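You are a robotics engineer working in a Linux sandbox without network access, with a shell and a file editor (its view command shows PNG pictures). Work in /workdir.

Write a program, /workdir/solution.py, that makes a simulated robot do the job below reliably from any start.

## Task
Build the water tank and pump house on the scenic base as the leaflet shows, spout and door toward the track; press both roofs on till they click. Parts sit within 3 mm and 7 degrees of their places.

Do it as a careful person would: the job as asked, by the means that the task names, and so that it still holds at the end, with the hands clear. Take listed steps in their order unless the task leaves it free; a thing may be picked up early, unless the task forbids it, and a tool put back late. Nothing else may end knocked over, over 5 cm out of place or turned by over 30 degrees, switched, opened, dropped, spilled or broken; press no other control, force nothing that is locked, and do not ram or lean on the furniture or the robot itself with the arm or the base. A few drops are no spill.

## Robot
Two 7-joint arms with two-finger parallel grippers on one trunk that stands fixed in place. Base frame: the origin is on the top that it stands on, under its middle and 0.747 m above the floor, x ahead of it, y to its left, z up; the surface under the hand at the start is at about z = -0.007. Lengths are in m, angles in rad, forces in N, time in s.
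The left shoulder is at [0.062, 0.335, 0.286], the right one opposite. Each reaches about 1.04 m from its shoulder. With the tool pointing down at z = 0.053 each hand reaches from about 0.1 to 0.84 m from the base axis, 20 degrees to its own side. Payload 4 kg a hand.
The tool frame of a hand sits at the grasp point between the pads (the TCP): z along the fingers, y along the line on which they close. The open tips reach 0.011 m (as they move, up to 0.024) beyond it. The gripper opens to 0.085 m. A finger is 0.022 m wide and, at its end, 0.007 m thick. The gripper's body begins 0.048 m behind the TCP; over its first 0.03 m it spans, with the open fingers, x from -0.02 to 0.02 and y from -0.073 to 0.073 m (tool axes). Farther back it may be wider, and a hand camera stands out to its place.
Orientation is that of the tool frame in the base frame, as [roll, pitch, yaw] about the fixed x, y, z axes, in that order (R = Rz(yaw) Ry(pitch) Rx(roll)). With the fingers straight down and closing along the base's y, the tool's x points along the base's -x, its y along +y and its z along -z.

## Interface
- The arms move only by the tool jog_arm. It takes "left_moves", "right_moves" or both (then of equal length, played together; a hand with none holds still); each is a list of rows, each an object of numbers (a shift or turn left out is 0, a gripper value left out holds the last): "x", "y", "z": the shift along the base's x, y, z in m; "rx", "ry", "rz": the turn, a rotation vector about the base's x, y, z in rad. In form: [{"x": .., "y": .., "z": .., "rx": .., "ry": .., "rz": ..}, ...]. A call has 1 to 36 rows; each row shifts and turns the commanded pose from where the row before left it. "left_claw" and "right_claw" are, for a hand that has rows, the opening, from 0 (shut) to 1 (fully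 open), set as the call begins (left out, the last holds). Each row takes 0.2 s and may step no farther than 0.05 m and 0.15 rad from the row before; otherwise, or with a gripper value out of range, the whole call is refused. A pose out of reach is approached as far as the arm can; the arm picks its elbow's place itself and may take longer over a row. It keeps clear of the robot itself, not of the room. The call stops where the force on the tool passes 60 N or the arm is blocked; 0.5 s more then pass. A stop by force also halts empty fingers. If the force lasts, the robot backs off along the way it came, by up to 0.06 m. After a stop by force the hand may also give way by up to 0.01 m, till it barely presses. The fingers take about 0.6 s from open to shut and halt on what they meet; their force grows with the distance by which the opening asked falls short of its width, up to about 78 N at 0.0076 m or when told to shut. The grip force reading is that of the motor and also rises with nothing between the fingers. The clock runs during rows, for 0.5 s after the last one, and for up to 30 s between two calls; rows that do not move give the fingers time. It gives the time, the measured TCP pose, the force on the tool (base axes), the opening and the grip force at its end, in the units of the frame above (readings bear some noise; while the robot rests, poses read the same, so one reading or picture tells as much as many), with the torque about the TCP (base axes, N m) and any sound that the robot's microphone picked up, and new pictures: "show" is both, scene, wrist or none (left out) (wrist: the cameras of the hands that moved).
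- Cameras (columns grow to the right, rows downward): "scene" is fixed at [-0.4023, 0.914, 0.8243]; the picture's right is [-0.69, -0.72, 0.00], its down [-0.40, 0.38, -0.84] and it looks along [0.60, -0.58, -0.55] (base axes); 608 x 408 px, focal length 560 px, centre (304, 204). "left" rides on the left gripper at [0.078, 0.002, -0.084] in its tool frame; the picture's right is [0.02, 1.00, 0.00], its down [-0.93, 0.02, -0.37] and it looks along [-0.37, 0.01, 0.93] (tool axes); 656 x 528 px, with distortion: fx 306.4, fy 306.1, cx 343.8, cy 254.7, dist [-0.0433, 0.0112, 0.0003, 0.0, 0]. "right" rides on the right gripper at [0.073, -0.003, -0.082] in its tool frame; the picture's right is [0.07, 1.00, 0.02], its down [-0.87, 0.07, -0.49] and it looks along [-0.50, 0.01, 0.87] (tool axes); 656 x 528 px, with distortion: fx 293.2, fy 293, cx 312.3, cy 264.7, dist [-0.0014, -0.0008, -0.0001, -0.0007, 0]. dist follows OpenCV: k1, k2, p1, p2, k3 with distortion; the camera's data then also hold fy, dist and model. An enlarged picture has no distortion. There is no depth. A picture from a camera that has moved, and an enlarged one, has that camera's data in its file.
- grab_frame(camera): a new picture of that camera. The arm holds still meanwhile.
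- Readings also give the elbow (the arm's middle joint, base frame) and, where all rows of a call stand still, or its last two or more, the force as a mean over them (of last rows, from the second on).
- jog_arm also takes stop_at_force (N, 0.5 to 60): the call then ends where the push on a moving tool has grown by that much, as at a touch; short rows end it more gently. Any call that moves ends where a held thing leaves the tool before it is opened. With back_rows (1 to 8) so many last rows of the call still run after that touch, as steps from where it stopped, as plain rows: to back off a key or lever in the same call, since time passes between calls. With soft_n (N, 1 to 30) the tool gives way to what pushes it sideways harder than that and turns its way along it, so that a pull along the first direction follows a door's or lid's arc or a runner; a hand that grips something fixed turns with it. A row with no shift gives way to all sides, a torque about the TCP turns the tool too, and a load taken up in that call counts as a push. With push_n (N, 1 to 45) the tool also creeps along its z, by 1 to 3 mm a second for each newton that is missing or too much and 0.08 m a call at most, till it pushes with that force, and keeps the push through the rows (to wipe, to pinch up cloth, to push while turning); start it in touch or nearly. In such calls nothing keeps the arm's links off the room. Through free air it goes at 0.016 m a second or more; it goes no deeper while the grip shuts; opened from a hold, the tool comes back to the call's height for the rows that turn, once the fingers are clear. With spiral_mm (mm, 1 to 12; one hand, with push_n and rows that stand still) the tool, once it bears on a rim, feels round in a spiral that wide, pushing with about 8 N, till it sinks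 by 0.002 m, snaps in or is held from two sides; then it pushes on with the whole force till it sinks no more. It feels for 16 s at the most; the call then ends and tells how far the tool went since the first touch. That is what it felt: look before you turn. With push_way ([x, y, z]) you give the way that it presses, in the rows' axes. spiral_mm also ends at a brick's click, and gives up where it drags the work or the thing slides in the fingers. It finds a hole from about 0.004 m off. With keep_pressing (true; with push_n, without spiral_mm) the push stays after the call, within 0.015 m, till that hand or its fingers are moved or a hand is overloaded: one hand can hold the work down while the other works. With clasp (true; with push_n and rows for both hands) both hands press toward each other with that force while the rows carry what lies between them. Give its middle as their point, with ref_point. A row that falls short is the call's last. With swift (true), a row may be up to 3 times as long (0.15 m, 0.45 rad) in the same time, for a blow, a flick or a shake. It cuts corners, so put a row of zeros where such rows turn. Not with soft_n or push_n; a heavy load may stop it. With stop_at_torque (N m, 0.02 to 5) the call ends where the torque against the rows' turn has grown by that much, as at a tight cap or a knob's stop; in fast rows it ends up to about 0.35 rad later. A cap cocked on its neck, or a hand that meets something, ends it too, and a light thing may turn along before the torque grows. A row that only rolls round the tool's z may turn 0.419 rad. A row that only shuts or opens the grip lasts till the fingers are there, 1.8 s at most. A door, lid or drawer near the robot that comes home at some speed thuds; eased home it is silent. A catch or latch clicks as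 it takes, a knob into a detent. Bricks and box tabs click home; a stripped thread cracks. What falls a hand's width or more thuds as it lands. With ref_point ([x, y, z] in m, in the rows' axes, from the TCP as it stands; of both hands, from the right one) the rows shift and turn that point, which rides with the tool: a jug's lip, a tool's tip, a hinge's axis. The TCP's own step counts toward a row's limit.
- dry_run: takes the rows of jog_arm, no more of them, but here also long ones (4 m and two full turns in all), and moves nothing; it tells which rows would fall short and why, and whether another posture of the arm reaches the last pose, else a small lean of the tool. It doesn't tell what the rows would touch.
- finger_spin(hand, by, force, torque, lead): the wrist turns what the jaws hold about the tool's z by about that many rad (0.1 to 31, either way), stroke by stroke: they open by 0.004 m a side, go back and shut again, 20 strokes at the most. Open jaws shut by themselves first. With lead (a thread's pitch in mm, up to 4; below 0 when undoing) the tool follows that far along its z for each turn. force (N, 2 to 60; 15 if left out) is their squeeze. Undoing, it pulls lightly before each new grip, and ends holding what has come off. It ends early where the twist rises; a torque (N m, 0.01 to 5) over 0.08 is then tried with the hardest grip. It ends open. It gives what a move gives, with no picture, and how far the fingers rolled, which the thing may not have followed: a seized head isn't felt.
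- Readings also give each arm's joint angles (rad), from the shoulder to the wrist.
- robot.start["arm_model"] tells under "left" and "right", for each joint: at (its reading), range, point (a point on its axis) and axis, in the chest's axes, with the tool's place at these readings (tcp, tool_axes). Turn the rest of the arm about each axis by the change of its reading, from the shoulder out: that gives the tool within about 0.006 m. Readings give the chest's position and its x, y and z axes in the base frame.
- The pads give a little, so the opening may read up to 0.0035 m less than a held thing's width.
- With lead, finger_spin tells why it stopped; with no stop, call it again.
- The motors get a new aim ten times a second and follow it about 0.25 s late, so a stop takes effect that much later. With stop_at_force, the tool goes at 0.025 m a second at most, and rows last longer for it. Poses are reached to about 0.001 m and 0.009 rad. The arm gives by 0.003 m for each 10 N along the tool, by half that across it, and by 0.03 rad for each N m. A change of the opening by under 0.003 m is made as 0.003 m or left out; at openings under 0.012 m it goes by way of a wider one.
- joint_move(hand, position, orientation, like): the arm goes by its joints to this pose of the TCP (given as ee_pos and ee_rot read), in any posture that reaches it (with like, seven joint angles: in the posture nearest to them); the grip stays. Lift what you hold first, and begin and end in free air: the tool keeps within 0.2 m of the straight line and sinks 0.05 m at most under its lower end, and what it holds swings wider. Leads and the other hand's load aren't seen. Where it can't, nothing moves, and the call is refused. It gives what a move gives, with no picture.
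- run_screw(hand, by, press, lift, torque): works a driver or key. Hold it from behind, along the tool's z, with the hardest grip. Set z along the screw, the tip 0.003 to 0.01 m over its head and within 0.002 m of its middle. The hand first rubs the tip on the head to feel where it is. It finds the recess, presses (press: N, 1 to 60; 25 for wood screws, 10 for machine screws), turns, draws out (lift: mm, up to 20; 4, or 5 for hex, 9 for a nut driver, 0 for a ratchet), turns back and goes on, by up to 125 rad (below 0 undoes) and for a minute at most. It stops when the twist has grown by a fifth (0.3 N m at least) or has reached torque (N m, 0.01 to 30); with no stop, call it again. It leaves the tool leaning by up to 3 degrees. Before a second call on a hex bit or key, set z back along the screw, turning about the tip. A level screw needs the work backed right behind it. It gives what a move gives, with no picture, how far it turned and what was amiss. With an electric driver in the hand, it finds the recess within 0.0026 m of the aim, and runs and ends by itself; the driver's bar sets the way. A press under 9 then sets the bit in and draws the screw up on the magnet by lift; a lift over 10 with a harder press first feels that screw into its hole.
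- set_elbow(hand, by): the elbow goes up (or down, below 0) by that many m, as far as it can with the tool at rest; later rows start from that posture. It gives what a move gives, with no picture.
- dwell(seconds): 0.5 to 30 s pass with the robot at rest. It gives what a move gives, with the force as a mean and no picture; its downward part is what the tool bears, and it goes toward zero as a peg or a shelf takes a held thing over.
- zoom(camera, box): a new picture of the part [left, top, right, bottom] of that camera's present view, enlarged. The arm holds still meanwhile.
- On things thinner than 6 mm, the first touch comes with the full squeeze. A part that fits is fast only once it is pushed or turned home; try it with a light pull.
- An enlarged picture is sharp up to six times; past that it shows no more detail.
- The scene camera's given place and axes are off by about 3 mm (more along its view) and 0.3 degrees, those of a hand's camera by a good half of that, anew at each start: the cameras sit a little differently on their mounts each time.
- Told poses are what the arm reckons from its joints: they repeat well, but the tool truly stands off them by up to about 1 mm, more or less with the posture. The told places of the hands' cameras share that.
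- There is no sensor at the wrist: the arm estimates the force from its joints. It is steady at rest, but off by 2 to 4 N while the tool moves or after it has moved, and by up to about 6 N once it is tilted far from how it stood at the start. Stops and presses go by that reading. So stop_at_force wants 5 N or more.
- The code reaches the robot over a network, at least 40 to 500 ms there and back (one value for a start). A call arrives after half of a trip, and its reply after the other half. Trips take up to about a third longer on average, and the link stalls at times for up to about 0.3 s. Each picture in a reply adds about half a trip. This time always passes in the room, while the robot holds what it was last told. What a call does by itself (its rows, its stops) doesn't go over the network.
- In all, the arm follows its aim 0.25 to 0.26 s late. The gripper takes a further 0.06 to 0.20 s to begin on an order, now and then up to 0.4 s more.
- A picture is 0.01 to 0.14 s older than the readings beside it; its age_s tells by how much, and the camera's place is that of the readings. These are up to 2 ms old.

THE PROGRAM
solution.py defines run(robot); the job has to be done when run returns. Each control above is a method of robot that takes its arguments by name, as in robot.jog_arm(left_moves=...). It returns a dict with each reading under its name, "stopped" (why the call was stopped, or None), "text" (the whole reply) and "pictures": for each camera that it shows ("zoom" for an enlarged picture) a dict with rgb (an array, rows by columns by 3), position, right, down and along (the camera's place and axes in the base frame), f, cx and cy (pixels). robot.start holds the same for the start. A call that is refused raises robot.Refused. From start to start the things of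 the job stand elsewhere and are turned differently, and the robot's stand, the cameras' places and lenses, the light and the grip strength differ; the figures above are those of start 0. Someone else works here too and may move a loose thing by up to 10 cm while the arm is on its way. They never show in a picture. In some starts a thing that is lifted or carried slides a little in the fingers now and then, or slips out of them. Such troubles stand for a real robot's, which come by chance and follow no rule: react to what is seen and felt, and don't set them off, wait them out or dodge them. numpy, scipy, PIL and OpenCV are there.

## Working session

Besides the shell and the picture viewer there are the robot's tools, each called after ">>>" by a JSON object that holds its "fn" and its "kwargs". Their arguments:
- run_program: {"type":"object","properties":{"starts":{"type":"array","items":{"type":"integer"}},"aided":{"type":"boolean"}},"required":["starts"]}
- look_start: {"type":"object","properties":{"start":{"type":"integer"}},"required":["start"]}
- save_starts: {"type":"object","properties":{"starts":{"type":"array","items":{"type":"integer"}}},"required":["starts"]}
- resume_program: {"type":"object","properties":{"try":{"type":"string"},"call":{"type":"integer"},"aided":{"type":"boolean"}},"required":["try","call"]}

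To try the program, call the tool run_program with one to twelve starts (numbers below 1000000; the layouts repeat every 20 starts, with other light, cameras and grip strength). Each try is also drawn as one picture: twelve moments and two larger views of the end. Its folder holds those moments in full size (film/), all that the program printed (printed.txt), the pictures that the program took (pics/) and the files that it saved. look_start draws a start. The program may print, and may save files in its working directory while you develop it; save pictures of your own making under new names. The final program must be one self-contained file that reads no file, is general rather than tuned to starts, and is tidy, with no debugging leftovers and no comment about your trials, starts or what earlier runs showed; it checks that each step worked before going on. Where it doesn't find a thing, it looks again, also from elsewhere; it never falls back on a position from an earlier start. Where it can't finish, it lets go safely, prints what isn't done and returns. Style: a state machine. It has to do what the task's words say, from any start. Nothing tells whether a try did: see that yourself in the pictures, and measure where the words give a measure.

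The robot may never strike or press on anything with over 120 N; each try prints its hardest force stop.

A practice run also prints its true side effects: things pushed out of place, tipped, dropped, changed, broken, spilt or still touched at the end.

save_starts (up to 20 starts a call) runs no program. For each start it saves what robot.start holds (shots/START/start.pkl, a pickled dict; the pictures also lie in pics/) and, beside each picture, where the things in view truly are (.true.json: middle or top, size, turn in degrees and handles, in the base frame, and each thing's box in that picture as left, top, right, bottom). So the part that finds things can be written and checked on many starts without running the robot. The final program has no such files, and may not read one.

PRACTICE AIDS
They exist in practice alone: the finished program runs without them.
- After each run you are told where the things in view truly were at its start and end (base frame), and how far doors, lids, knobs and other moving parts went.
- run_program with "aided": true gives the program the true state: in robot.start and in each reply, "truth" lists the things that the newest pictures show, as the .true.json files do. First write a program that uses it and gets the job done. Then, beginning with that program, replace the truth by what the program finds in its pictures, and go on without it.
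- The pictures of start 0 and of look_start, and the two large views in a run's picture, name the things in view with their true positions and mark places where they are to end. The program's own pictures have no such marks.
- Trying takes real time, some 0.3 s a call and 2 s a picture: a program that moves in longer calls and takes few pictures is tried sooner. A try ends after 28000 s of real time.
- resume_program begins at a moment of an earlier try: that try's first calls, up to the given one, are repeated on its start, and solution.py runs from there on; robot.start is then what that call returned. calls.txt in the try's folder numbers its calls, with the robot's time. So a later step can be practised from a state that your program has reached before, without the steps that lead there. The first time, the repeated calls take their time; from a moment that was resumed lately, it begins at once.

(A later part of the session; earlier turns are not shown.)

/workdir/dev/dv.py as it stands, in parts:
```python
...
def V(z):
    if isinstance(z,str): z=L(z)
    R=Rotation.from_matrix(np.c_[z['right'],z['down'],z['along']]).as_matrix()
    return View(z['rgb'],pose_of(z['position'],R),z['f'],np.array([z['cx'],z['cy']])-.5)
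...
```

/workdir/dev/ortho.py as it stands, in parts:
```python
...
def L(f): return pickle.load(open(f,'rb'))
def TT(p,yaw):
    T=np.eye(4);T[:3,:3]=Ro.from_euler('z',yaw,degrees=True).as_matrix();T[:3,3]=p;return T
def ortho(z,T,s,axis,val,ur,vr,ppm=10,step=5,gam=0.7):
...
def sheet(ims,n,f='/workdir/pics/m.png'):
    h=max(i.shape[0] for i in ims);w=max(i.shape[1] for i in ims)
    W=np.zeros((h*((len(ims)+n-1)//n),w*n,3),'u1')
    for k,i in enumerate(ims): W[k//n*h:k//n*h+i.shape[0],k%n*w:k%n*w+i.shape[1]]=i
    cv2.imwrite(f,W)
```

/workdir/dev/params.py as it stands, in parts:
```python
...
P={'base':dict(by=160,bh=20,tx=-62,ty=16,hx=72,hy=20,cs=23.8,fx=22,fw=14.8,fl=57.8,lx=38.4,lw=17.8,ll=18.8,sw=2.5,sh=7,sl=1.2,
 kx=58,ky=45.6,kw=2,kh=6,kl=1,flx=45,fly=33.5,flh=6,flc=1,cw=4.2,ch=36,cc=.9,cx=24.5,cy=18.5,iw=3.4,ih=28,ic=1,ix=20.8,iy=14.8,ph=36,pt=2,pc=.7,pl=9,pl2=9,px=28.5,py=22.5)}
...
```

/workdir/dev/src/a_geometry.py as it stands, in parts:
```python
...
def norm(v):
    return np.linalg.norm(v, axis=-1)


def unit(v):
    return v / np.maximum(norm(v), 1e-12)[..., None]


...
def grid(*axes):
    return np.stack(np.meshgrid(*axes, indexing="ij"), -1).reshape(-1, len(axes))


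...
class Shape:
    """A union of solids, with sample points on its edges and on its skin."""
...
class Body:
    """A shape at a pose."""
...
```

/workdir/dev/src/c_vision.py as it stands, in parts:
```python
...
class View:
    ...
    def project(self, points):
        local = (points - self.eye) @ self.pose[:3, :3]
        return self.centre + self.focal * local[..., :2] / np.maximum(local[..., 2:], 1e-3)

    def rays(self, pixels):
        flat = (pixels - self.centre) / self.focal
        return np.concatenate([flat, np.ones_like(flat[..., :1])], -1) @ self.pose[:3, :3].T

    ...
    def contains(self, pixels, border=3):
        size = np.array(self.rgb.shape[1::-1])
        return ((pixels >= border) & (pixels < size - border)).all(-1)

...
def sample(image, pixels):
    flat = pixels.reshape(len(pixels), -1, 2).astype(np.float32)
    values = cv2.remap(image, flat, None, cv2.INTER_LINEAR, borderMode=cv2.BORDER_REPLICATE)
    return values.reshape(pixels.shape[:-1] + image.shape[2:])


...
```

```bash
cd /workdir/dev && cat xlib.py && cat ortho.py && cat mont.py && cat ../tab.py && cat ../shots/0/pics/*.true.json | head -120
```

```text
import numpy as np, pickle, cv2, time, os
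from scipy.spatial.transform import Rotation as Ro
np.set_printoptions(precision=4,suppress=True,linewidth=200)
DOWN=np.diag([-1.,1.,-1.])
def Rz(a): return Ro.from_rotvec([0,0,a]).as_matrix()
def Ry(a): return Ro.from_rotvec([0,a,0]).as_matrix()
def Rx(a): return Ro.from_rotvec([a,0,0]).as_matrix()
class X:
    def __init__(s,robot):
        s.r=robot; s.last=robot.start; s.n=0
        s.mount={}
        for h in ('left','right'):
            p=robot.start.get('pictures',{}).get(h) or robot.grab_frame(camera=h)['pictures'][h]
            t,R=s.pose(h)
            s.mount[h]=(R.T@(p['position']-t),R.T@np.c_[p['right'],p['down'],p['along']],p)
    def pose(s,h):
        return np.array(s.last[h+'_ee_pos']),Ro.from_euler('xyz',s.last[h+'_ee_rot']).as_matrix()
    def go(s,h,p,R=None,claw=None,step=0.045,**kw):
        t,R0=s.pose(h)
        if R is None: R=R0
        d=np.array(p)-t; w=Ro.from_matrix(R@R0.T).as_rotvec()
        n=int(max(1,np.ceil(np.linalg.norm(d)/step),np.ceil(np.linalg.norm(w)/0.14)))
        row=dict(zip(['x','y','z','rx','ry','rz'],map(float,np.r_[d,w]/n)))
        a={h+'_moves':[row]*n}
        if claw is not None: a[h+'_claw']=claw
        s.last=s.r.jog_arm(**a,**kw)
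        t,R1=s.pose(h)
        print('go',h,np.array(p),'err',(t-p)*1e3,Ro.from_matrix(R1@R.T).as_rotvec(),s.last['stopped'],s.last[h+'_force'],s.last[h+'_joint angles'])
        return s.last
    def cam(s,h):
        t,R=s.pose(h); m=s.mount[h]
        return t+R@m[0],R@m[1],m[2]
    def zoom(s,h,P,rad,name):
        c,C,p=s.cam(h); q=C.T@(np.array(P)-c)
        x,y=q[:2]/q[2]; k=1+p['dist'][0]*(x*x+y*y)
        u=p['cx']+p['f']*x*k; v=p['cy']+p['f']*y*k; r=rad*p['f']/q[2]
        box=[max(0,u-r*656/528),max(0,v-r),min(656,u+r*656/528),min(528,v+r)]
        try: o=s.r.zoom(camera=h,box=[int(round(b)) for b in box])
        except s.r.Refused as e:
            print('refused',e,box); return
        z=o['pictures']['zoom']
        print(name,np.array(box),{k:(v if k!='rgb' else v.shape) for k,v in z.items()})
        z['truth']=o.get('truth'); z['tool']=s.pose(h)
        pickle.dump(z,open(name+'.pkl','wb')); cv2.imwrite(name+'.png',z['rgb'][::-1,::-1,::-1])
        return z
    def view(s,h,P,yaw,tilt,dist,off=0.25,claw=None):
        """put camera so that P lies `off` rad above (away from fingers) the optical axis"""
        R=Rz(yaw)@Ry(-tilt)@DOWN
        m=s.mount[h]; C=R@m[1]
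        d=C@np.array([0,-np.sin(off),np.cos(off)])
        c=np.array(P)-dist*d
        t=c-R@m[0]
        s.go(h,t,R,claw=claw)
        s.last=s.r.dwell(seconds=0.5)
    def jm(s,h,p,R):
        q=ik(h,np.array(p),R)
        t0=s.last['t']
        try:
            s.last=s.r.joint_move(hand=h,position=[float(v) for v in p],orientation=[float(v) for v in Ro.from_matrix(R).as_euler('xyz')],like=[float(v) for v in q])
        except s.r.Refused as e:
            print('REFUSED',h,p,q,e); return False
        t,R1=s.pose(h)
        print('jm',h,np.array(p),'err',((t-p)*1e3).round(1),Ro.from_matrix(R1@R.T).as_rotvec().round(3),s.last['stopped'],'q',q.round(2),'dq',(s.last[h+'_joint angles']-q).round(2),'dt %.1f'%(s.last['t']-t0))
        return True
    def grip(s,h,w):
        s.last=s.r.jog_arm(**{h+'_moves':[{}],h+'_claw':float(w/0.085)})
        print('grip',w,s.last[h+'_width'],s.last[h+'_grasp_force'],s.last[h+'_force'])
def ik(h,p,R):
    sg=1 if h=='left' else -1
    L1,L2,L3=0.4208,0.3144,0.3095
    w=p-L3*R[:,2]-[0.06,0.33*sg,0.2858]
    q4=np.arccos(np.clip((w@w-L1**2-L2**2)/(2*L1*L2),-1,1))
    a1=np.arctan2(w[1],w[0]); q2=np.arctan2(np.hypot(w[0],w[1]),w[2])-np.arctan2(L2*np.sin(q4),L1+L2*np.cos(q4))
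    M=(Rz(a1)@Ry(q2+q4)).T@R@Rz(np.pi)
    a5,q6,a7=Ro.from_matrix(M).as_euler('ZYZ')
    if abs(a5)>2.2: a5,q6,a7=a5-np.sign(a5)*np.pi,-q6,a7-np.sign(a7)*np.pi
    return np.array([-sg*a1,q2,0,q4,sg*a5,q6,sg*a7])
import numpy as np, pickle, cv2
from scipy.spatial.transform import Rotation as Ro
def L(f): return pickle.load(open(f,'rb'))
def TT(p,yaw):
    T=np.eye(4);T[:3,:3]=Ro.from_euler('z',yaw,degrees=True).as_matrix();T[:3,3]=p;return T
def ortho(z,T,s,axis,val,ur,vr,ppm=10,step=5,gam=0.7):
    u=np.arange(ur[0]*ppm,ur[1]*ppm)/ppm; v=np.arange(vr[1]*ppm,vr[0]*ppm,-1)/ppm
    U,V=np.meshgrid(u,v); W=np.full_like(U,val)
    P={'z':(U,V,W),'y':(U,W,V),'x':(W,U,V)}[axis]
    P=np.stack(P,-1)*1e-3*s@T[:3,:3].T+T[:3,3]-z['position']
    d=P@z['along']; mx=z['cx']+z['f']*(P@z['right'])/d-0.5; my=z['cy']+z['f']*(P@z['down'])/d-0.5
    im=cv2.remap(z['rgb'][...,::-1].copy(),mx.astype('f4'),my.astype('f4'),cv2.INTER_CUBIC)
    im=(255*(im/255.)**gam).astype('u1')
    o=im.copy()
    for a in range(int(np.ceil(ur[0]/step))*step,ur[1],step):
        x=int((a-ur[0])*ppm); cv2.line(o,(x,0),(x,9999),(255,255,0),1); 
    for a in range(int(np.ceil(vr[0]/step))*step,vr[1],step):
        y=int((vr[1]-a)*ppm); cv2.line(o,(0,y),(9999,y),(255,255,0),1)
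    im=cv2.addWeighted(im,.7,o,.3,0)
    for a in range(int(np.ceil(ur[0]/step))*step,ur[1],step): cv2.putText(im,str(a),(int((a-ur[0])*ppm)+1,12),0,.4,(0,0,255),1)
    for a in range(int(np.ceil(vr[0]/step))*step,vr[1],step): cv2.putText(im,str(a),(1,int((vr[1]-a)*ppm)-2),0,.4,(0,0,255),1)
    return im
def sheet(ims,n,f='/workdir/pics/m.png'):
    h=max(i.shape[0] for i in ims);w=max(i.shape[1] for i in ims)
    W=np.zeros((h*((len(ims)+n-1)//n),w*n,3),'u1')
    for k,i in enumerate(ims): W[k//n*h:k//n*h+i.shape[0],k%n*w:k%n*w+i.shape[1]]=i
    cv2.imwrite(f,W)
import sys
from PIL import Image
out=sys.argv[1]; n=int(sys.argv[2]); fs=sys.argv[3:]
ims=[Image.open(f).convert('RGB') for f in fs]
w=max(i.width for i in ims);h=max(i.height for i in ims)
W=Image.new('RGB',(w*n,h*((len(ims)+n-1)//n)))
for k,i in enumerate(ims): W.paste(i,((k%n)*w,(k//n)*h))
W.save(out)
import json,collections,pickle
T=collections.defaultdict(list)
for s in range(20):
    seen={}
    for c in ['scene','right','left']:
        for t in json.load(open(f'shots/{s}/pics/000_{c}.true.json'))['things']:
            seen[(t['name'],tuple(t['centre']))]=t
    for (n,_),t in seen.items(): T[n].append((s,t))
for n,l in T.items():
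    print(n)
    for s,t in l: print('  ',s,t['centre'],t['size'],t['yaw'],t['tilt'],t['foot_top_z'],{k:v for k,v in t.items() if k not in('name','centre','size','yaw','tilt','foot_top_z','box')} or '')
{"time_s": 0.0, "things": [{"name": "scenic base", "centre": [0.367, 0.012, 0.019], "size": [0.26, 0.148, 0.052], "yaw": -85.0, "tilt": 0, "foot_top_z": [-0.007, 0.045], "box": [-1, -22, 89, 132]}, {"name": "red pipe casing", "centre": [0.2, 0.379, 0.016], "size": [0.017, 0.017, 0.048], "yaw": -131.0, "tilt": 0, "foot_top_z": [-0.007, 0.04]}, {"name": "timber frame", "centre": [0.272, 0.374, 0.022], "size": [0.008, 0.048, 0.048], "yaw": 96.0, "tilt": 0, "foot_top_z": [-0.002, 0.046], "box": [261, -25, 274, -11]}, {"name": "timber frame", "centre": [0.269, 0.34, 0.022], "size": [0.008, 0.048, 0.048], "yaw": 95.0, "tilt": 0, "foot_top_z": [-0.002, 0.046], "box": [229, -24, 238, -18]}, {"name": "tank platform", "centre": [0.32, 0.415, 0.004], "size": [0.051, 0.054, 0.011], "yaw": 17.0, "tilt": 0, "foot_top_z": [-0.002, 0.01], "box": [273, -22, 339, 52]}, {"name": "water tank", "centre": [0.342, 0.306, 0.02], "size": [0.048, 0.065, 0.044], "yaw": 113.0, "tilt": 0, "foot_top_z": [-0.002, 0.043], "box": [156, -16, 225, 64]}, {"name": "white model ladder", "centre": [0.277, 0.233, 0.045], "size": [0.011, 0.012, 0.093], "yaw": -85.0, "tilt": 0, "foot_top_z": [-0.002, 0.091]}, {"name": "door wall", "centre": [0.285, -0.224, 0.015], "size": [0.041, 0.004, 0.033], "yaw": -115.0, "tilt": 0, "foot_top_z": [-0.002, 0.031]}, {"name": "two-window wall", "centre": [0.326, -0.211, 0.015], "size": [0.041, 0.004, 0.033], "yaw": 23.0, "tilt": 0, "foot_top_z": [-0.002, 0.031]}, {"name": "end wall", "centre": [0.306, -0.316, 0.015], "size": [0.03, 0.004, 0.033], "yaw": 48.0, "tilt": 0, "foot_top_z":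 [-0.002, 0.031]}, {"name": "end wall", "centre": [0.319, -0.34, 0.015], "size": [0.03, 0.004, 0.033], "yaw": 5.0, "tilt": 0, "foot_top_z": [-0.002, 0.031]}, {"name": "brick chimney", "centre": [0.408, -0.327, 0.009], "size": [0.012, 0.012, 0.021], "yaw": -1.0, "tilt": 0, "foot_top_z": [-0.002, 0.019]}, {"name": "round green roof", "centre": [0.379, 0.232, 0.012], "size": [0.053, 0.053, 0.028], "yaw": 11.0, "tilt": 0, "foot_top_z": [-0.002, 0.026], "box": [117, 47, 168, 103]}, {"name": "grey gabled roof", "centre": [0.413, -0.234, 0.01], "size": [0.054, 0.045, 0.024], "yaw": -172.0, "tilt": 0, "foot_top_z": [-0.002, 0.022]}, {"name": "water stop leaflet", "centre": [0.594, -0.038, 0.125], "size": [0.42, 0.193, 0.265], "yaw": -84.0, "tilt": 0, "foot_top_z": [-0.007, 0.258], "box": [-2, 165, 154, 327]}, {"name": "water tank parts board", "centre": [0.313, 0.308, 0.0], "size": [0.219, 0.163, 0.014], "yaw": -85.0, "tilt": 0, "foot_top_z": [-0.007, 0.007], "box": [93, -25, 317, 101]}]}{"time_s": 0.0, "things": [{"name": "scenic base", "centre": [0.367, 0.012, 0.019], "size": [0.26, 0.148, 0.052], "yaw": -85.0, "tilt": 0, "foot_top_z": [-0.007, 0.045], "box": [257, 94, 473, 214]}, {"name": "red pipe casing", "centre": [0.2, 0.379, 0.016], "size": [0.017, 0.017, 0.048], "yaw": -131.0, "tilt": 0, "foot_top_z": [-0.007, 0.04]}, {"name": "timber frame", "centre": [0.272, 0.374, 0.022], "size": [0.008, 0.048, 0.048], "yaw": 96.0, "tilt": 0, "foot_top_z": [-0.002, 0.046], "box": [648, 104, 659, 123]}, {"name": "timber frame", "centre": [0.269, 0.34, 0.022], "size": [0.008, 0.048, 0.048], "yaw": 95.0, "tilt": 0, "foot_top_z": [-0.002, 0.046], "box": [629, 71, 659, 119]}, {"name": "tank platform", "centre": [0.32, 0.415, 0.004], "size": [0.051, 0.054, 0.011], "yaw": 17.0, "tilt": 0, "foot_top_z":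 [-0.002, 0.01], "box": [639, 128, 659, 170]}, {"name": "water tank", "centre": [0.342, 0.306, 0.02], "size": [0.048, 0.065, 0.044], "yaw": 113.0, "tilt": 0, "foot_top_z": [-0.002, 0.043], "box": [562, 130, 631, 185]}, {"name": "white model ladder", "centre": [0.277, 0.233, 0.045], "size": [0.011, 0.012, 0.093], "yaw": -85.0, "tilt": 0, "foot_top_z": [-0.002, 0.091], "box": [546, 88, 618, 102]}, {"name": "door wall", "centre": [0.285, -0.224, 0.015], "size": [0.041, 0.004, 0.033], "yaw": -115.0, "tilt": 0, "foot_top_z": [-0.002, 0.031], "box": [144, 58, 192, 83]}, {"name": "two-window wall", "centre": [0.326, -0.211, 0.015], "size": [0.041, 0.004, 0.033], "yaw": 23.0, "tilt": 0, "foot_top_z": [-0.002, 0.031], "box": [169, 92, 199, 130]}, {"name": "end wall", "centre": [0.306, -0.316, 0.015], "size": [0.03, 0.004, 0.033], "yaw": 48.0, "tilt": 0, "foot_top_z": [-0.002, 0.031], "box": [72, 73, 115, 97]}, {"name": "end wall", "centre": [0.319, -0.34, 0.015], "size": [0.03, 0.004, 0.033], "yaw": 5.0, "tilt": 0, "foot_top_z": [-0.002, 0.031], "box": [61, 81, 91, 111]}, {"name": "brick chimney", "centre": [0.408, -0.327, 0.009], "size": [0.012, 0.012, 0.021], "yaw": -1.0, "tilt": 0, "foot_top_z": [-0.002, 0.019], "box": [100, 165, 120, 178]}, {"name": "round green roof", "centre": [0.379, 0.232, 0.012], "size": [0.053, 0.053, 0.028], "yaw": 11.0, "tilt": 0, "foot_top_z": [-0.002, 0.026], "box": [497, 160, 538, 199]}, {"name": "grey gabled roof", "centre": [0.413, -0.234, 0.01], "size": [0.054, 0.045, 0.024], "yaw": -172.0, "tilt": 0, "foot_top_z": [-0.002, 0.022], "box": [158, 158, 201, 201]}, {"name": "water stop leaflet", "centre": [0.594, -0.038, 0.125], "size": [0.42, 0.193, 0.265], "yaw": -84.0, "tilt": 0, "foot_top_z": [-0.007, 0.258], "box": [157, 240, 467, 475]}, {"name":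 "water tank parts board", "centre": [0.313, 0.308, 0.0], "size": [0.219, 0.163, 0.014], "yaw": -85.0, "tilt": 0, "foot_top_z": [-0.007, 0.007], "box": [488, 55, 659, 195]}]}{"time_s": 0.0, "things": [{"name": "scenic base", "centre": [0.367, 0.012, 0.019], "size": [0.26, 0.148, 0.052], "yaw": -85.0, "tilt": 0, "foot_top_z": [-0.007, 0.045], "box": [294, 187, 401, 253]}, {"name": "red pipe casing", "centre": [0.2, 0.379, 0.016], "size": [0.017, 0.017, 0.048], "yaw": -131.0, "tilt": 0, "foot_top_z": [-0.007, 0.04], "box": [283, 309, 292, 333]}, {"name": "timber frame", "centre": [0.272, 0.374, 0.022], "size": [0.008, 0.048, 0.048], "yaw": 96.0, "tilt": 0, "foot_top_z": [-0.002, 0.046], "box": [256, 286, 276, 314]}, {"name": "timber frame", "centre": [0.269, 0.34, 0.022], "size": [0.008, 0.048, 0.048], "yaw": 95.0, "tilt": 0, "foot_top_z": [-0.002, 0.046], "box": [270, 279, 289, 305]}, {"name": "tank platform", "centre": [0.32, 0.415, 0.004], "size": [0.051, 0.054, 0.011], "yaw": 17.0, "tilt": 0, "foot_top_z": [-0.002, 0.01], "box": [219, 292, 254, 318]}, {"name": "water tank", "centre": [0.342, 0.306, 0.02], "size": [0.048, 0.065, 0.044], "yaw": 113.0, "tilt": 0, "foot_top_z": [-0.002, 0.043], "box": [256, 257, 283, 285]}, {"name": "white model ladder", "centre": [0.277, 0.233, 0.045], "size": [0.011, 0.012, 0.093], "yaw": -85.0, "tilt": 0, "foot_top_z": [-0.002, 0.091], "box": [309, 243, 316, 277]}, {"name": "door wall", "centre": [0.285, -0.224, 0.015], "size": [0.041, 0.004, 0.033], "yaw": -115.0, "tilt": 0, "foot_top_z": [-0.002, 0.031], "box": [422, 187, 438, 200]}, {"name": "two-window wall", "centre": [0.326, -0.211, 0.015], "size": [0.041, 0.004, 0.033], "yaw": 23.0, "tilt": 0, "foot_top_z": [-0.002, 0.031], "box": [407, 183, 423, 197]}, {"name": "end wall", "centre":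 [0.306, -0.316, 0.015], "size": [0.03, 0.004, 0.033], "yaw": 48.0, "tilt": 0, "foot_top_z": [-0.002, 0.031], "box": [437, 174, 449, 184]}, {"name": "end wall", "centre": [0.319, -0.34, 0.015], "size": [0.03, 0.004, 0.033], "yaw": 5.0, "tilt": 0, "foot_top_z": [-0.002, 0.031], "box": [439, 167, 450, 174]}, {"name": "brick chimney", "centre": [0.408, -0.327, 0.009], "size": [0.012, 0.012, 0.021], "yaw": -1.0, "tilt": 0, "foot_top_z": [-0.002, 0.019], "box": [413, 162, 419, 171]}, {"name": "round green roof", "centre": [0.379, 0.232, 0.012], "size": [0.053, 0.053, 0.028], "yaw": 11.0, "tilt": 0, "foot_top_z": [-0.002, 0.026], "box": [271, 246, 293, 261]}, {"name": "grey gabled roof", "centre": [0.413, -0.234, 0.01], "size": [0.054, 0.045, 0.024], "yaw": -172.0, "tilt": 0, "foot_top_z": [-0.002, 0.022], "box": [383, 171, 407, 185]}, {"name": "water stop leaflet", "centre": [0.594, -0.038, 0.125], "size": [0.42, 0.193, 0.265], "yaw": -84.0, "tilt": 0, "foot_top_z": [-0.007, 0.258], "box": [225, 86, 371, 228]}, {"name": "water tank parts board", "centre": [0.313, 0.308, 0.0], "size": [0.219, 0.163, 0.014], "yaw": -85.0, "tilt": 0, "foot_top_z": [-0.007, 0.007], "box": [215, 253, 335, 332]}]}
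```

```bash
cd /workdir && ls runs/004_start0 | tr '\n' ' '; echo; ls runs/005_start6 | tr '\n' ' '; echo; cat solution.py | tail -50; python dev/mont.py pics/m.png 2 runs/004_start0/base*.png; which gcc g++ cc; python --version
```

```text
base0.pkl base0.png base1.pkl base1.png base2.pkl base2.png base3.pkl base3.png base4.pkl base4.png base5.pkl base5.png calls.txt film film.png house0.pkl house0.png house1.pkl house1.png house2.pkl house2.png house3.pkl house3.png house4.pkl house4.png house5.pkl house5.png l0_0.pkl l0_0.png l0_1.pkl l0_1.png l0_2.pkl l0_2.png l0_3.pkl l0_3.png l0_6.pkl l0_6.png l1_0.pkl l1_0.png l1_1.pkl l1_1.png l1_2.pkl l1_2.png l1_3.pkl l1_3.png l1_6.pkl l1_6.png l2_0.pkl l2_0.png l2_1.pkl l2_1.png l2_2.pkl l2_2.png l2_3.pkl l2_3.png l2_6.pkl l2_6.png l3_0.pkl l3_0.png l3_1.pkl l3_1.png l3_2.pkl l3_2.png l3_3.pkl l3_3.png l3_6.pkl l3_6.png l4_0.pkl l4_0.png l4_1.pkl l4_1.png l4_2.pkl l4_2.png l4_3.pkl l4_3.png l4_6.pkl l4_6.png l5_0.pkl l5_0.png l5_1.pkl l5_1.png l5_2.pkl l5_2.png l5_3.pkl l5_3.png l5_6.pkl l5_6.png l6_0.pkl l6_0.png l6_1.pkl l6_1.png l6_2.pkl l6_2.png l6_3.pkl l6_3.png l6_6.pkl l6_6.png pics printed.txt r0_0.pkl r0_0.png r0_1.pkl r0_1.png r0_2.pkl r0_2.png r0_3.pkl r0_3.png r0_6.pkl r0_6.png r1_0.pkl r1_0.png r1_1.pkl r1_1.png r1_2.pkl r1_2.png r1_3.pkl r1_3.png r1_6.pkl r1_6.png r2_0.pkl r2_0.png r2_1.pkl r2_1.png r2_2.pkl r2_2.png r2_3.pkl r2_3.png r2_6.pkl r2_6.png r3_0.pkl r3_0.png r3_1.pkl r3_1.png r3_2.pkl r3_2.png r3_3.pkl r3_3.png r3_6.pkl r3_6.png r4_0.pkl r4_0.png r4_1.pkl r4_1.png r4_2.pkl r4_2.png r4_3.pkl r4_3.png r4_6.pkl r4_6.png r5_0.pkl r5_0.png r5_1.pkl r5_1.png r5_2.pkl r5_2.png r5_3.pkl r5_3.png r5_6.pkl r5_6.png solution.py tower0.pkl tower0.png tower1.pkl tower1.png tower2.pkl tower2.png tower3.pkl tower3.png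 tower4.pkl tower4.png tower5.pkl tower5.png 
brick_chimney_0.pkl brick_chimney_0.png brick_chimney_1.pkl brick_chimney_1.png brick_chimney_2.pkl brick_chimney_2.png brick_chimney_3.pkl brick_chimney_3.png brick_chimney_own.pkl brick_chimney_own.png calls.txt door_wall_0.pkl door_wall_0.png door_wall_1.pkl door_wall_1.png door_wall_2.pkl door_wall_2.png door_wall_3.pkl door_wall_3.png door_wall_own.pkl door_wall_own.png film film.png grey_gabled_roof_0.pkl grey_gabled_roof_0.png grey_gabled_roof_1.pkl grey_gabled_roof_1.png grey_gabled_roof_2.pkl grey_gabled_roof_2.png grey_gabled_roof_3.pkl grey_gabled_roof_3.png grey_gabled_roof_own.pkl grey_gabled_roof_own.png hand00a.pkl hand00a.png hand00b.pkl hand00b.png hand01a.pkl hand01a.png hand01b.pkl hand01b.png hand02a.pkl hand02a.png hand02b.pkl hand02b.png hand10a.pkl hand10a.png hand10b.pkl hand10b.png hand11a.pkl hand11a.png hand11b.pkl hand11b.png hand12a.pkl hand12a.png hand12b.pkl hand12b.png pics printed.txt red_pipe_casing_0.pkl red_pipe_casing_0.png red_pipe_casing_1.pkl red_pipe_casing_1.png red_pipe_casing_2.pkl red_pipe_casing_2.png red_pipe_casing_3.pkl red_pipe_casing_3.png red_pipe_casing_own.pkl red_pipe_casing_own.png round_green_roof_0.pkl round_green_roof_0.png round_green_roof_1.pkl round_green_roof_1.png round_green_roof_2.pkl round_green_roof_2.png round_green_roof_3.pkl round_green_roof_3.png round_green_roof_own.pkl round_green_roof_own.png solution.py tank_platform_0.pkl tank_platform_0.png tank_platform_1.pkl tank_platform_1.png tank_platform_2.pkl tank_platform_2.png tank_platform_3.pkl tank_platform_3.png tank_platform_own.pkl tank_platform_own.png timber_frame_0.pkl timber_frame_0.png timber_frame_1.pkl timber_frame_1.png timber_frame_2.pkl timber_frame_2.png timber_frame_3.pkl timber_frame_3.png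 timber_frame_own.pkl timber_frame_own.png water_tank_0.pkl water_tank_0.png water_tank_1.pkl water_tank_1.png water_tank_2.pkl water_tank_2.png water_tank_3.pkl water_tank_3.png water_tank_own.pkl water_tank_own.png white_model_ladder_0.pkl white_model_ladder_0.png white_model_ladder_1.pkl white_model_ladder_1.png white_model_ladder_2.pkl white_model_ladder_2.png white_model_ladder_3.pkl white_model_ladder_3.png white_model_ladder_own.pkl white_model_ladder_own.png 
    def grip(s,h,w):
        s.last=s.r.jog_arm(**{h+'_moves':[{}],h+'_claw':float(w/0.085)})
        print('grip',w,s.last[h+'_width'],s.last[h+'_grasp_force'],s.last[h+'_force'])
def ik(h,p,R):
    sg=1 if h=='left' else -1
    L1,L2,L3=0.4208,0.3144,0.3095
    w=p-L3*R[:,2]-[0.06,0.33*sg,0.2858]
    q4=np.arccos(np.clip((w@w-L1**2-L2**2)/(2*L1*L2),-1,1))
    a1=np.arctan2(w[1],w[0]); q2=np.arctan2(np.hypot(w[0],w[1]),w[2])-np.arctan2(L2*np.sin(q4),L1+L2*np.cos(q4))
    M=(Rz(a1)@Ry(q2+q4)).T@R@Rz(np.pi)
    a5,q6,a7=Ro.from_matrix(M).as_euler('ZYZ')
    if abs(a5)>2.2: a5,q6,a7=a5-np.sign(a5)*np.pi,-q6,a7-np.sign(a7)*np.pi
    return np.array([-sg*a1,q2,0,q4,sg*a5,q6,sg*a7])
def run(robot):
    x=X(robot)
    T={t['name']:t for t in robot.start['truth']}
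    def tip(w): return 0.011+np.sqrt(0.05715**2-(w/2-0.0049)**2)-0.0435
    def best(h,p,yaw):
        return min([Rz(yaw)@DOWN,Rz(yaw+np.pi)@DOWN],key=lambda R:abs(ik(h,np.array(p),R)[6]))
    for h,o,sg,jobs in (('left','right',1,[('hand',0,0,0),('tank platform',0,0.059,0.010),('water tank',np.pi/2,0.053,0.02),('grey gabled roof',0,0.018,0.006),('white model ladder',0,0.012,0.02),('timber frame',np.pi/2,0.006,0.012),('red pipe casing',0,0.018,0.015)]),
                        ('right','left',-1,[('round green roof',0,0.014,0.009),('door wall',0,0.004,0.012),('brick chimney',0,0.013,0.01)])):
        x.jm(h,[0.36,0.3*sg,0.25],best(h,[0.36,0.3*sg,0.25],1.5))
        x.jm(o,[0.38,-0.05*sg,0.2],Rz(sg*np.pi/2)@Ry(-1.65)@DOWN)
        print(x.last['text'])
        P=np.array([0.38,0.11*sg,0.29])
        for name,dy,w,depth in jobs:
            tag=name.replace(' ','_')
            if name=='hand':
                for k,yaw in enumerate((np.pi,np.pi/2*sg)):
                    x.jm(h,P+[0,0.12*sg,-0.03],Rz(yaw)@DOWN)
                    for j,w in enumerate((0.085,0.05,0.012)):
                        x.grip(h,w); x.last=robot.dwell(seconds=0.5)
                        for nm,dz,rad in (('a',0.02,0.055),('b',0.1,0.14)):
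                            z=x.zoom(o,x.pose(h)[0]+[0,0,dz],rad,f'hand{k}{j}{nm}');z['other']=x.pose(h);pickle.dump(z,open(f'hand{k}{j}{nm}.pkl','wb'))
                continue
            t=T[name]; c=np.array(t['centre']); yaw=np.radians(t['yaw'])
            if name=='water tank': c+=Rz(yaw)@[0,0.009,0]
            c[2]=t['foot_top_z'][1]-depth+tip(w)
            R=best(h,c,yaw+dy)
            x.jm(h,c+[0,0,0.12],R); x.grip(h,w+0.016)
            x.go(h,c,R,step=0.02); x.grip(h,max(0,w-0.005))
            x.go(h,c+[0,0,0.12],R,step=0.02)
            x.zoom(h,c+[0,0,0.09],0.045,f'{tag}_own')
            for k,(yy,tl) in enumerate(((np.pi,0),(np.pi/2*sg,0),(np.pi*0.75*sg,0.6),(np.pi*0.75*sg,1.2))):
                Rr=Rx(-tl*sg)@Rz(yy)@DOWN
                if not x.jm(h,P,Rr): continue
                x.last=robot.dwell(seconds=0.5)
                z=x.zoom(o,P+Rr[:,2]*(c[2]-t['centre'][2]),max(t['size'])*0.6,f'{tag}_{k}');z['other']=x.pose(h);z['grasp']=(c,R,t);pickle.dump(z,open(f'{tag}_{k}.pkl','wb'))
            x.jm(h,c+[0,0,0.12],R); x.go(h,c,R,step=0.02); x.grip(h,w+0.016); x.go(h,c+[0,0,0.12],R,step=0.03)
    print(x.last['text'])
Python 3.13.15which: no gcc in (/usr/local/sbin:/usr/local/bin:/usr/sbin:/usr/bin:/sbin:/bin)
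which: no g++ in (/usr/local/sbin:/usr/local/bin:/usr/sbin:/usr/bin:/sbin:/bin)
which: no cc in (/usr/local/sbin:/usr/local/bin:/usr/sbin:/usr/bin:/sbin:/bin)
```

View /workdir/start0/pics/000_right.png

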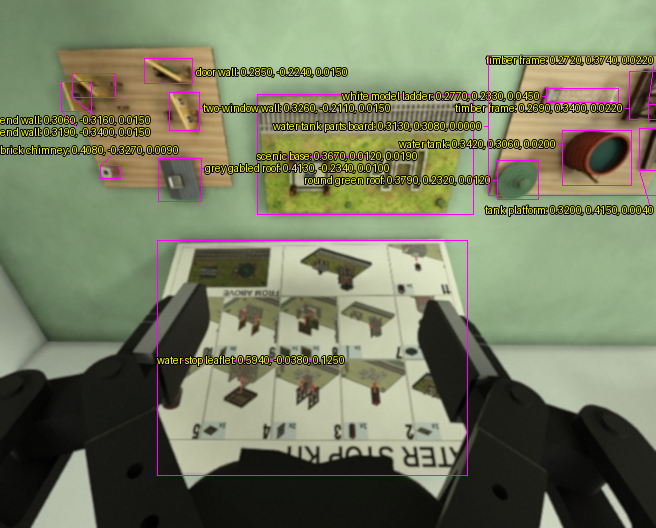

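```bash
cd /workdir && python - <<'E'
import cv2,numpy as np,glob
fs=[f'runs/004_start0/{n}_1.png' for n in 'l0 l1 l3 l4 l5 l6 r0 r1 r2 r4 r5'.split()]+['runs/004_start0/house1.png']
ims=[cv2.resize(cv2.imread(f),(437,351),interpolation=cv2.INTER_AREA) for f in fs]
cv2.imwrite('pics/m.png',np.vstack([np.hstack(ims[i:i+4]) for i in(0,4,8)]))
E
```

```text
(no output)
```

View /workdir/pics/m.png

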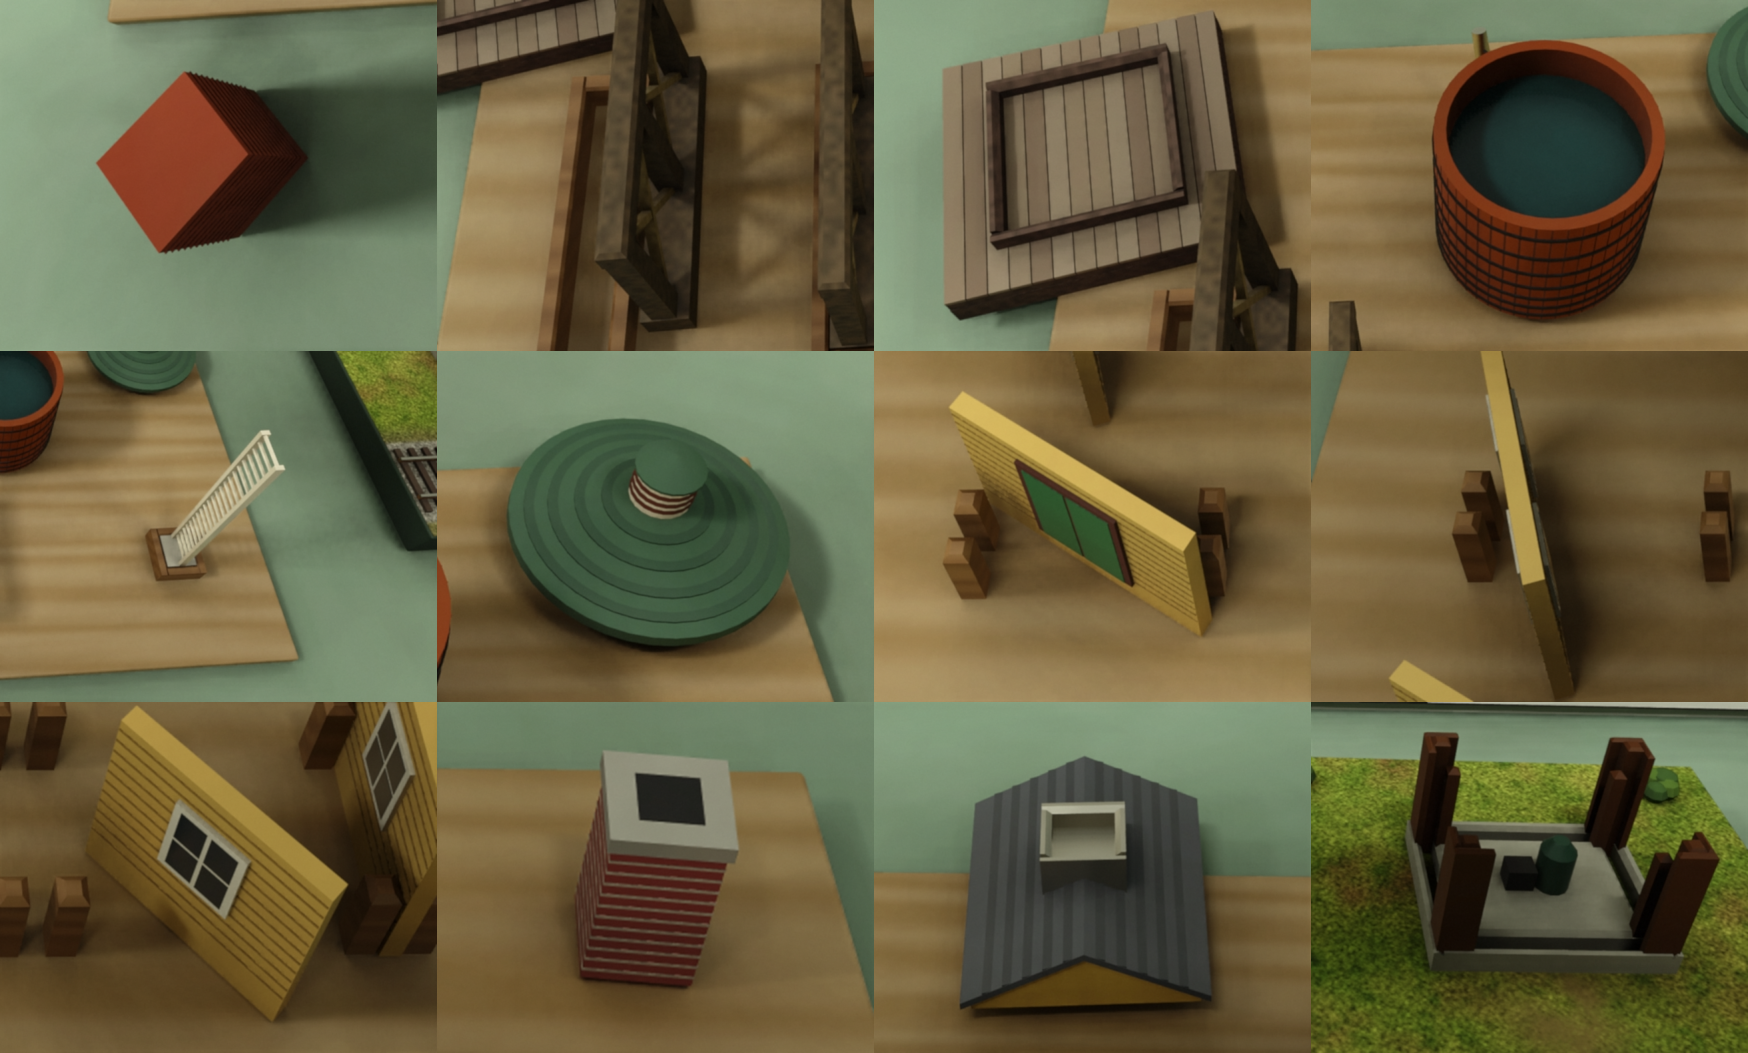

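```bash
cd /workdir/dev && cat cal_parts.py && cat > t1.py <<'E'
from dv import *
from ortho import ortho
import params
s=.9278
ims=[]
for n,kind,name,k in (('r0','wall','door wall',0),('r1','wall','two-window wall',0),('r2','endwall','end wall',0)):
    zs=[L(f'../runs/004_start0/{n}_{j}.pkl') for j in (0,1,2,3,6)]
    t=[t for t in zs[0]['truth'] if t['name']==name][k]
    T=TT([*t['centre'][:2],t['foot_top_z'][0]],t['yaw'])
    sh=Shape(getattr(params,kind)(dict(params.P[kind],t=3.0,h=35.6)))
    z=max(zs,key=lambda z:abs(unit(z['position']-T[:3,3])@T[:3,1]))
    f=fit(Body(sh,T,s),[V(q) for q in zs[:4]]); f=fit(f.body,[V(z)],reach=2*MM,leeway=(.003,)*3+(.003,.003,.02,0))
    sg=np.sign((z['position']-T[:3,3])@T[:3,1]); print(f.support)
    ims.append(ortho(z,f.body.pose,s,'y',2.2*sg,(-24,24),(-2,38),ppm=11))
sheet(ims,3)
E
python t1.py
```

```text
from dv import *
import params as M, json
def pads(T,w):
    tip=11+np.sqrt(57.15**2-(w/2-4.9)**2)-43.2
    return Body(Shape([box(26,(j*(w/2-.5),j*(w/2+16)),(-60,tip+2)) for j in(-1,1)]+[box(50,140,(-100,-45))],.01,.01),T)
R0='../runs/004_start0/';R6='../runs/005_start6/'
def truth(s):
    d={}
    for t in json.load(open(f'../shots/{s}/pics/000_scene.true.json'))['things']: d.setdefault(t['name'],t)
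    return d
T0,T6=truth(0),truth(6)
def tp(t,sh,s):
    T=TT([0,0,0],t['yaw']);T[:3,3]=t['centre']-T[:3,:3]@sh.middle*s;return T
ims=[];out={}
for key,name,tag,w in (('casing','red pipe casing','l0',18),('frame','timber frame','l1',5),('platform','tank platform','l3',59),('tank','water tank','l4',53),('ladder','white model ladder','l5',13),('roundroof','round green roof','l6',14),('wall','door wall','r0',4),('endwall','end wall','r2',0),('chimney','brick chimney','r4',13),('gable','grey gabled roof','r5',17)):
    if len(sys.argv)>1 and key not in sys.argv: continue
    fn=getattr(M,key);sh=Shape(fn(M.P[key]));G=[];S=[]
    for k in(0,1,3,6):
        G.append([tp(T0[name],sh,.927),[V(R0+f'{tag}_{k}.pkl')]]);S.append(.927)
    for k in range(4):
        try:z=L(R6+name.replace(' ','_')+f'_{k}.pkl')
        except: continue
        H=pose_of(*z['other']);c,R,t=z['grasp'];v=V(z);v.screens=[pads(H,w)]
        G.append([H@inverse(pose_of(c,R))@tp(t,sh,1.018),[v]]);S.append(1.018)
    sup=[]
    for g,s in zip(G,S):
        v=g[1][0];best=None
        for dx in(-3,0,3):
            for dy in(-3,0,3):
                f=fit(Body(sh,shifted(g[0],v.pose[:3,:2]@[dx*MM,dy*MM]),s),g[1],reach=2.5*MM,leeway=(.002,.002,.002,.004,.004,.02,0))
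                if best is None or f.support>best.support:best=f
        for b in v.screens:b.pose=shifted(b.pose,best.body.pose[:3,3]-g[0][:3,3])
        g[0]=best.body.pose;sup.append(best.support)
    print(key,np.array(sup))
    p,sh,tot=calib(fn,M.P[key],G,S,levels=(2,1.5,1.2,.8,.5,.5),fixed=('h',))
    for k in ((1,3,4,6) if len(G)>4 else (0,3)): ims.append(cv2.resize(draw(G[k][1][0],[Body(sh,G[k][0],S[k])],.6),None,fx=.75,fy=.75,interpolation=cv2.INTER_AREA))
sheet(ims[:20],4);len(ims)>20 and sheet(ims[20:],4,'../pics/m2.png')
0.5936243702478508
0.5654930219297779
0.5837749300574131
```

View /workdir/pics/m.png

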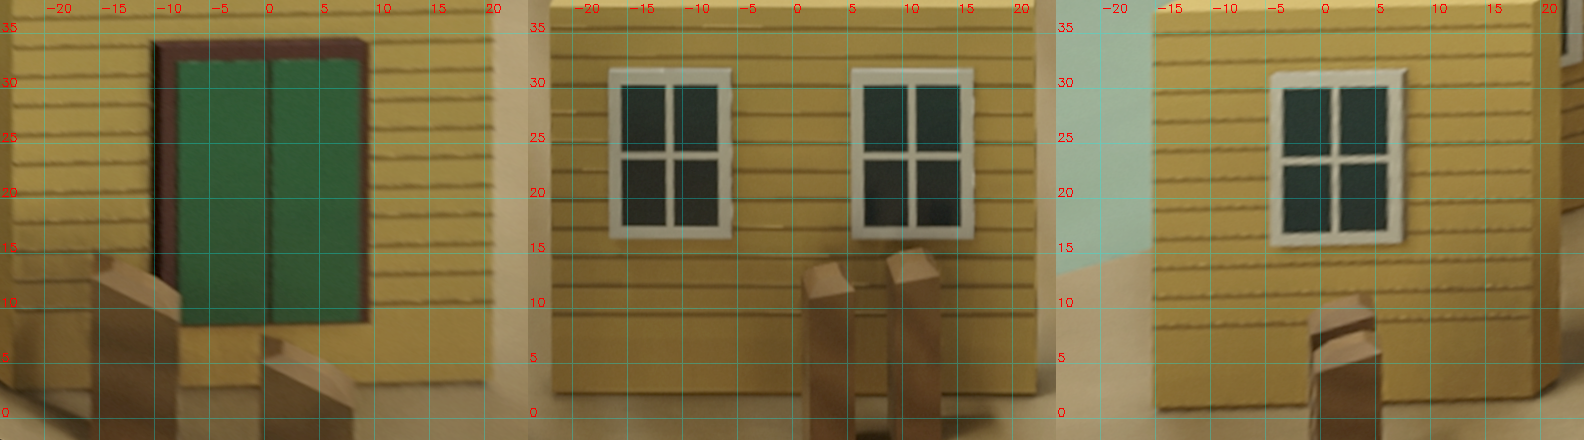

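```bash
cd /workdir/dev && grep -E '^(base1|house1|tower1|l0_1) ' ../runs/004_start0/printed.txt | cut -c1-520; grep -E '^go' ../runs/005_start6/printed.txt | head -6 | cut -c1-220; grep -E '^grip' ../runs/005_start6/printed.txt | awk '{print $2,$3,$4}' | tr '\n' ';'; echo; python - <<'E'
from dv import *
for k in range(6):
    a=V(f'../runs/004_start0/base{k}.pkl')
    for n in('house','tower'):
        b=V(f'../runs/004_start0/{n}{k}.pkl')
        px=grid(np.arange(20,630,3.),np.arange(20,500,3.)); q=a.project(b.eye+b.rays(px)); m=a.contains(q)
        print(k,n,norm(a.eye-b.eye)*1e3,sample(b.rgb.astype('f4'),px[m][:30000]).mean(0)/sample(a.rgb.astype('f4'),q[m][:30000]).mean(0))
s=L('../shots/0/start.pkl'); print({k:v for k,v in s['pictures']['left'].items() if k!='rgb'}); print(s.keys())
E
tail -22 ../runs/005_start6/printed.txt | cut -c1-200 | head -8
```

```text
l0_1 [381.0566   0.     504.7771  96.6124] {'position': array([0.2018, 0.318 , 0.2393]), 'right': array([-0.0201,  0.9998, -0.0015]), 'down': array([0.8217, 0.0173, 0.5696]), 'along': array([ 0.5695,  0.0103, -0.8219]), 'f': 1552.1, 'cx': -189.9, 'cy': 1336.7, 'age_s': 0.042, 'rgb': (527, 656, 3)}
base1 [ 89.0134   0.     578.1312 367.4501] {'position': array([0.2461, 0.0014, 0.1532]), 'right': array([-0.0476,  0.9974, -0.0545]), 'down': array([0.5248, 0.0714, 0.8482]), 'along': array([ 0.8499,  0.0118, -0.5268]), 'f': 391.6, 'cx': 298.5, 'cy': 372.8, 'age_s': 0.02, 'rgb': (527, 656, 3)}
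house1 [159.4526 140.6396 311.0287 262.6399] {'position': array([0.2461, 0.0014, 0.1532]), 'right': array([-0.0476,  0.9974, -0.0545]), 'down': array([0.5248, 0.0714, 0.8482]), 'along': array([ 0.8499,  0.0118, -0.5268]), 'f': 1266.1, 'cx': 661.4, 'cy': 534.6, 'age_s': 0.017, 'rgb': (527, 656, 3)}
tower1 [336.1202 131.2797 489.1378 254.4401] {'position': array([0.2461, 0.0014, 0.1532]), 'right': array([-0.0476,  0.9974, -0.0544]), 'down': array([0.5248, 0.0713, 0.8482]), 'along': array([ 0.8499,  0.0118, -0.5268]), 'f': 1253.4, 'cx': -101.3, 'cy': 572.9, 'age_s': 0.037, 'rgb': (527, 656, 3)}
go left [0.431  0.408  0.0221] err [-0.4     0.     -0.4845] [-0.0017  0.0019  0.0002] None [-0.6, -1.3, -1.1] [-0.201, 0.653, 0.016, 2.084, -0.026, 0.408, 0.166]
go left [0.431  0.408  0.1421] err [0.3    0.3    0.4155] [0.0006 0.     0.0002] None [0.3, -0.7, -1.8] [-0.194, 0.386, 0.024, 1.976, -0.014, 0.78, 0.155]
go left [0.431  0.408  0.0221] err [ 0.3    -0.7    -0.0845] [-0.0003 -0.002   0.0022] None [1.1, -0.9, -1.0] [-0.195, 0.651, 0.019, 2.086, -0.03, 0.405, 0.166]
go left [0.431  0.408  0.1421] err [-0.3    -0.7     0.5155] [ 0.0003  0.002  -0.0088] None [1.0, 0.5, -2.6] [-0.188, 0.386, 0.026, 1.976, -0.014, 0.782, 0.161]
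go left [0.4093 0.2972 0.0494] err [ 1.0327 -0.1773 -0.6109] [-0.0059  0.0035  0.0054] None [1.0, -0.3, -2.0] [0.075, 0.553, -0.014, 2.155, 0.003, 0.436, 0.15]
go left [0.4093 0.2972 0.1694] err [-0.7673  0.0227  0.1891] [ 0.0025 -0.0048 -0.0016] None [0.2, -0.7, -1.5] [0.08, 0.279, -0.016, 2.026, 0.01, 0.831, 0.145]
0.085 0.0851 0.0;0.05 0.0504 0.0;0.012 0.0124 0.1;0.085 0.0851 0.0;0.05 0.0499 0.1;0.012 0.012 0.1;0.075 0.0752 0.2;0.054 0.0591 19.9;0.075 0.0757 0.0;0.069 0.0697 0.0;0.048 0.0529 19.5;0.069 0.0692 0.1;0.034 0.034 0.0;0.012999999999999998 0.0173 17.6;0.034 0.0336 0.1;0.028 0.0276 0.0;0.007 0.0131 17.8;0.028 0.0283 0.1;0.022 0.0223 0.1;0.001 0.0053 23.1;0.022 0.0221 0.1;0.034 0.034 0.0;0.012999999999999998 0.0184 19.6;0.034 0.0345 0.0;0.03 0.0299 0.1;0.009000000000000001 0.014 17.0;0.03 0.0299 0.1;0.02 0.02 0.0;0 0.0044 22.0;0.02 0.02 0.0;0.028999999999999998 0.0288 0.0;0.008 0.0131 17.8;0.028999999999999998 0.0292 0.1;
0 house 0.0 [1.106 1.106 1.107]
0 tower 0.0 [0.996 0.996 0.976]
1 house 0.0 [0.914 0.914 0.897]
1 tower 0.0 [0.954 0.954 0.93 ]
2 house 0.0 [0.907 0.905 0.891]
2 tower 0.0 [1.01  1.01  0.996]
3 house 0.0 [0.989 0.989 0.983]
3 tower 0.0 [0.978 0.979 0.95 ]
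4 house 0.09999999999998899 [0.983 0.982 0.975]
4 tower 0.09999999999998899 [0.872 0.873 0.847]
5 house 0.0 [1.003 1.003 0.995]
5 tower 0.0 [1.06  1.06  1.043]
{'position': array([0.438, 0.456, 0.388]), 'right': array([-0.023,  1.   ,  0.001]), 'down': array([0.928, 0.021, 0.371]), 'along': array([ 0.371,  0.009, -0.929]), 'f': 306.4, 'cx': 343.8, 'cy': 254.7, 'fy': 306.1, 'dist': array([-0.043,  0.011,  0.   ,  0.   ,  0.   ]), 'model': 'radial', 'age_s': 0.041}
dict_keys(['stopped', 'text', 't', 'left_ee_pos', 'left_ee_rot', 'left_force', 'left_moment', 'left_width', 'left_grasp_force', 'left_joint angles', 'left_elbow', 'right_ee_pos', 'right_ee_rot', 'right_force', 'right_moment', 'right_width', 'right_grasp_force', 'right_joint angles', 'right_elbow', 'chest position', 'chest axes', 'pictures', 'arm_model'])
grip 0.028999999999999998 0.0292 0.1 [0.3, -0.3, 2.1]
go right [ 0.378  -0.283   0.1586] err [-0.2     0.2     0.4724] [-0.0016  0.0001 -0.0022] None [1.6, 0.1, -1.5] [0.164, 0.246, 0.024, 2.126, -0.007, 0.771, -0.206]
t: 472.3
left_ee_pos: [0.3799, 0.05, 0.1995]
left_ee_rot: [0.011, 1.492, -1.565]
left_force: [1.3, 0.1, -0.5]
left_moment: [-0.01, -0.21, -0.04]
left_width: 0.0345
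```

```bash
cd /workdir && python - <<'E'
import cv2,numpy as np,glob
fs=sorted(glob.glob('runs/005_start6/*_own.png'))+['runs/005_start6/red_pipe_casing_2.png','runs/005_start6/white_model_ladder_2.png','runs/005_start6/timber_frame_2.png']
ims=[cv2.resize(cv2.imread(f),(437,351),interpolation=cv2.INTER_AREA) for f in fs]
cv2.imwrite('pics/m.png',(255*(np.vstack([np.hstack(ims[i:i+4]) for i in(0,4,8)])/255.)**.7).astype('u1'))
E
```

```text
(no output)
```

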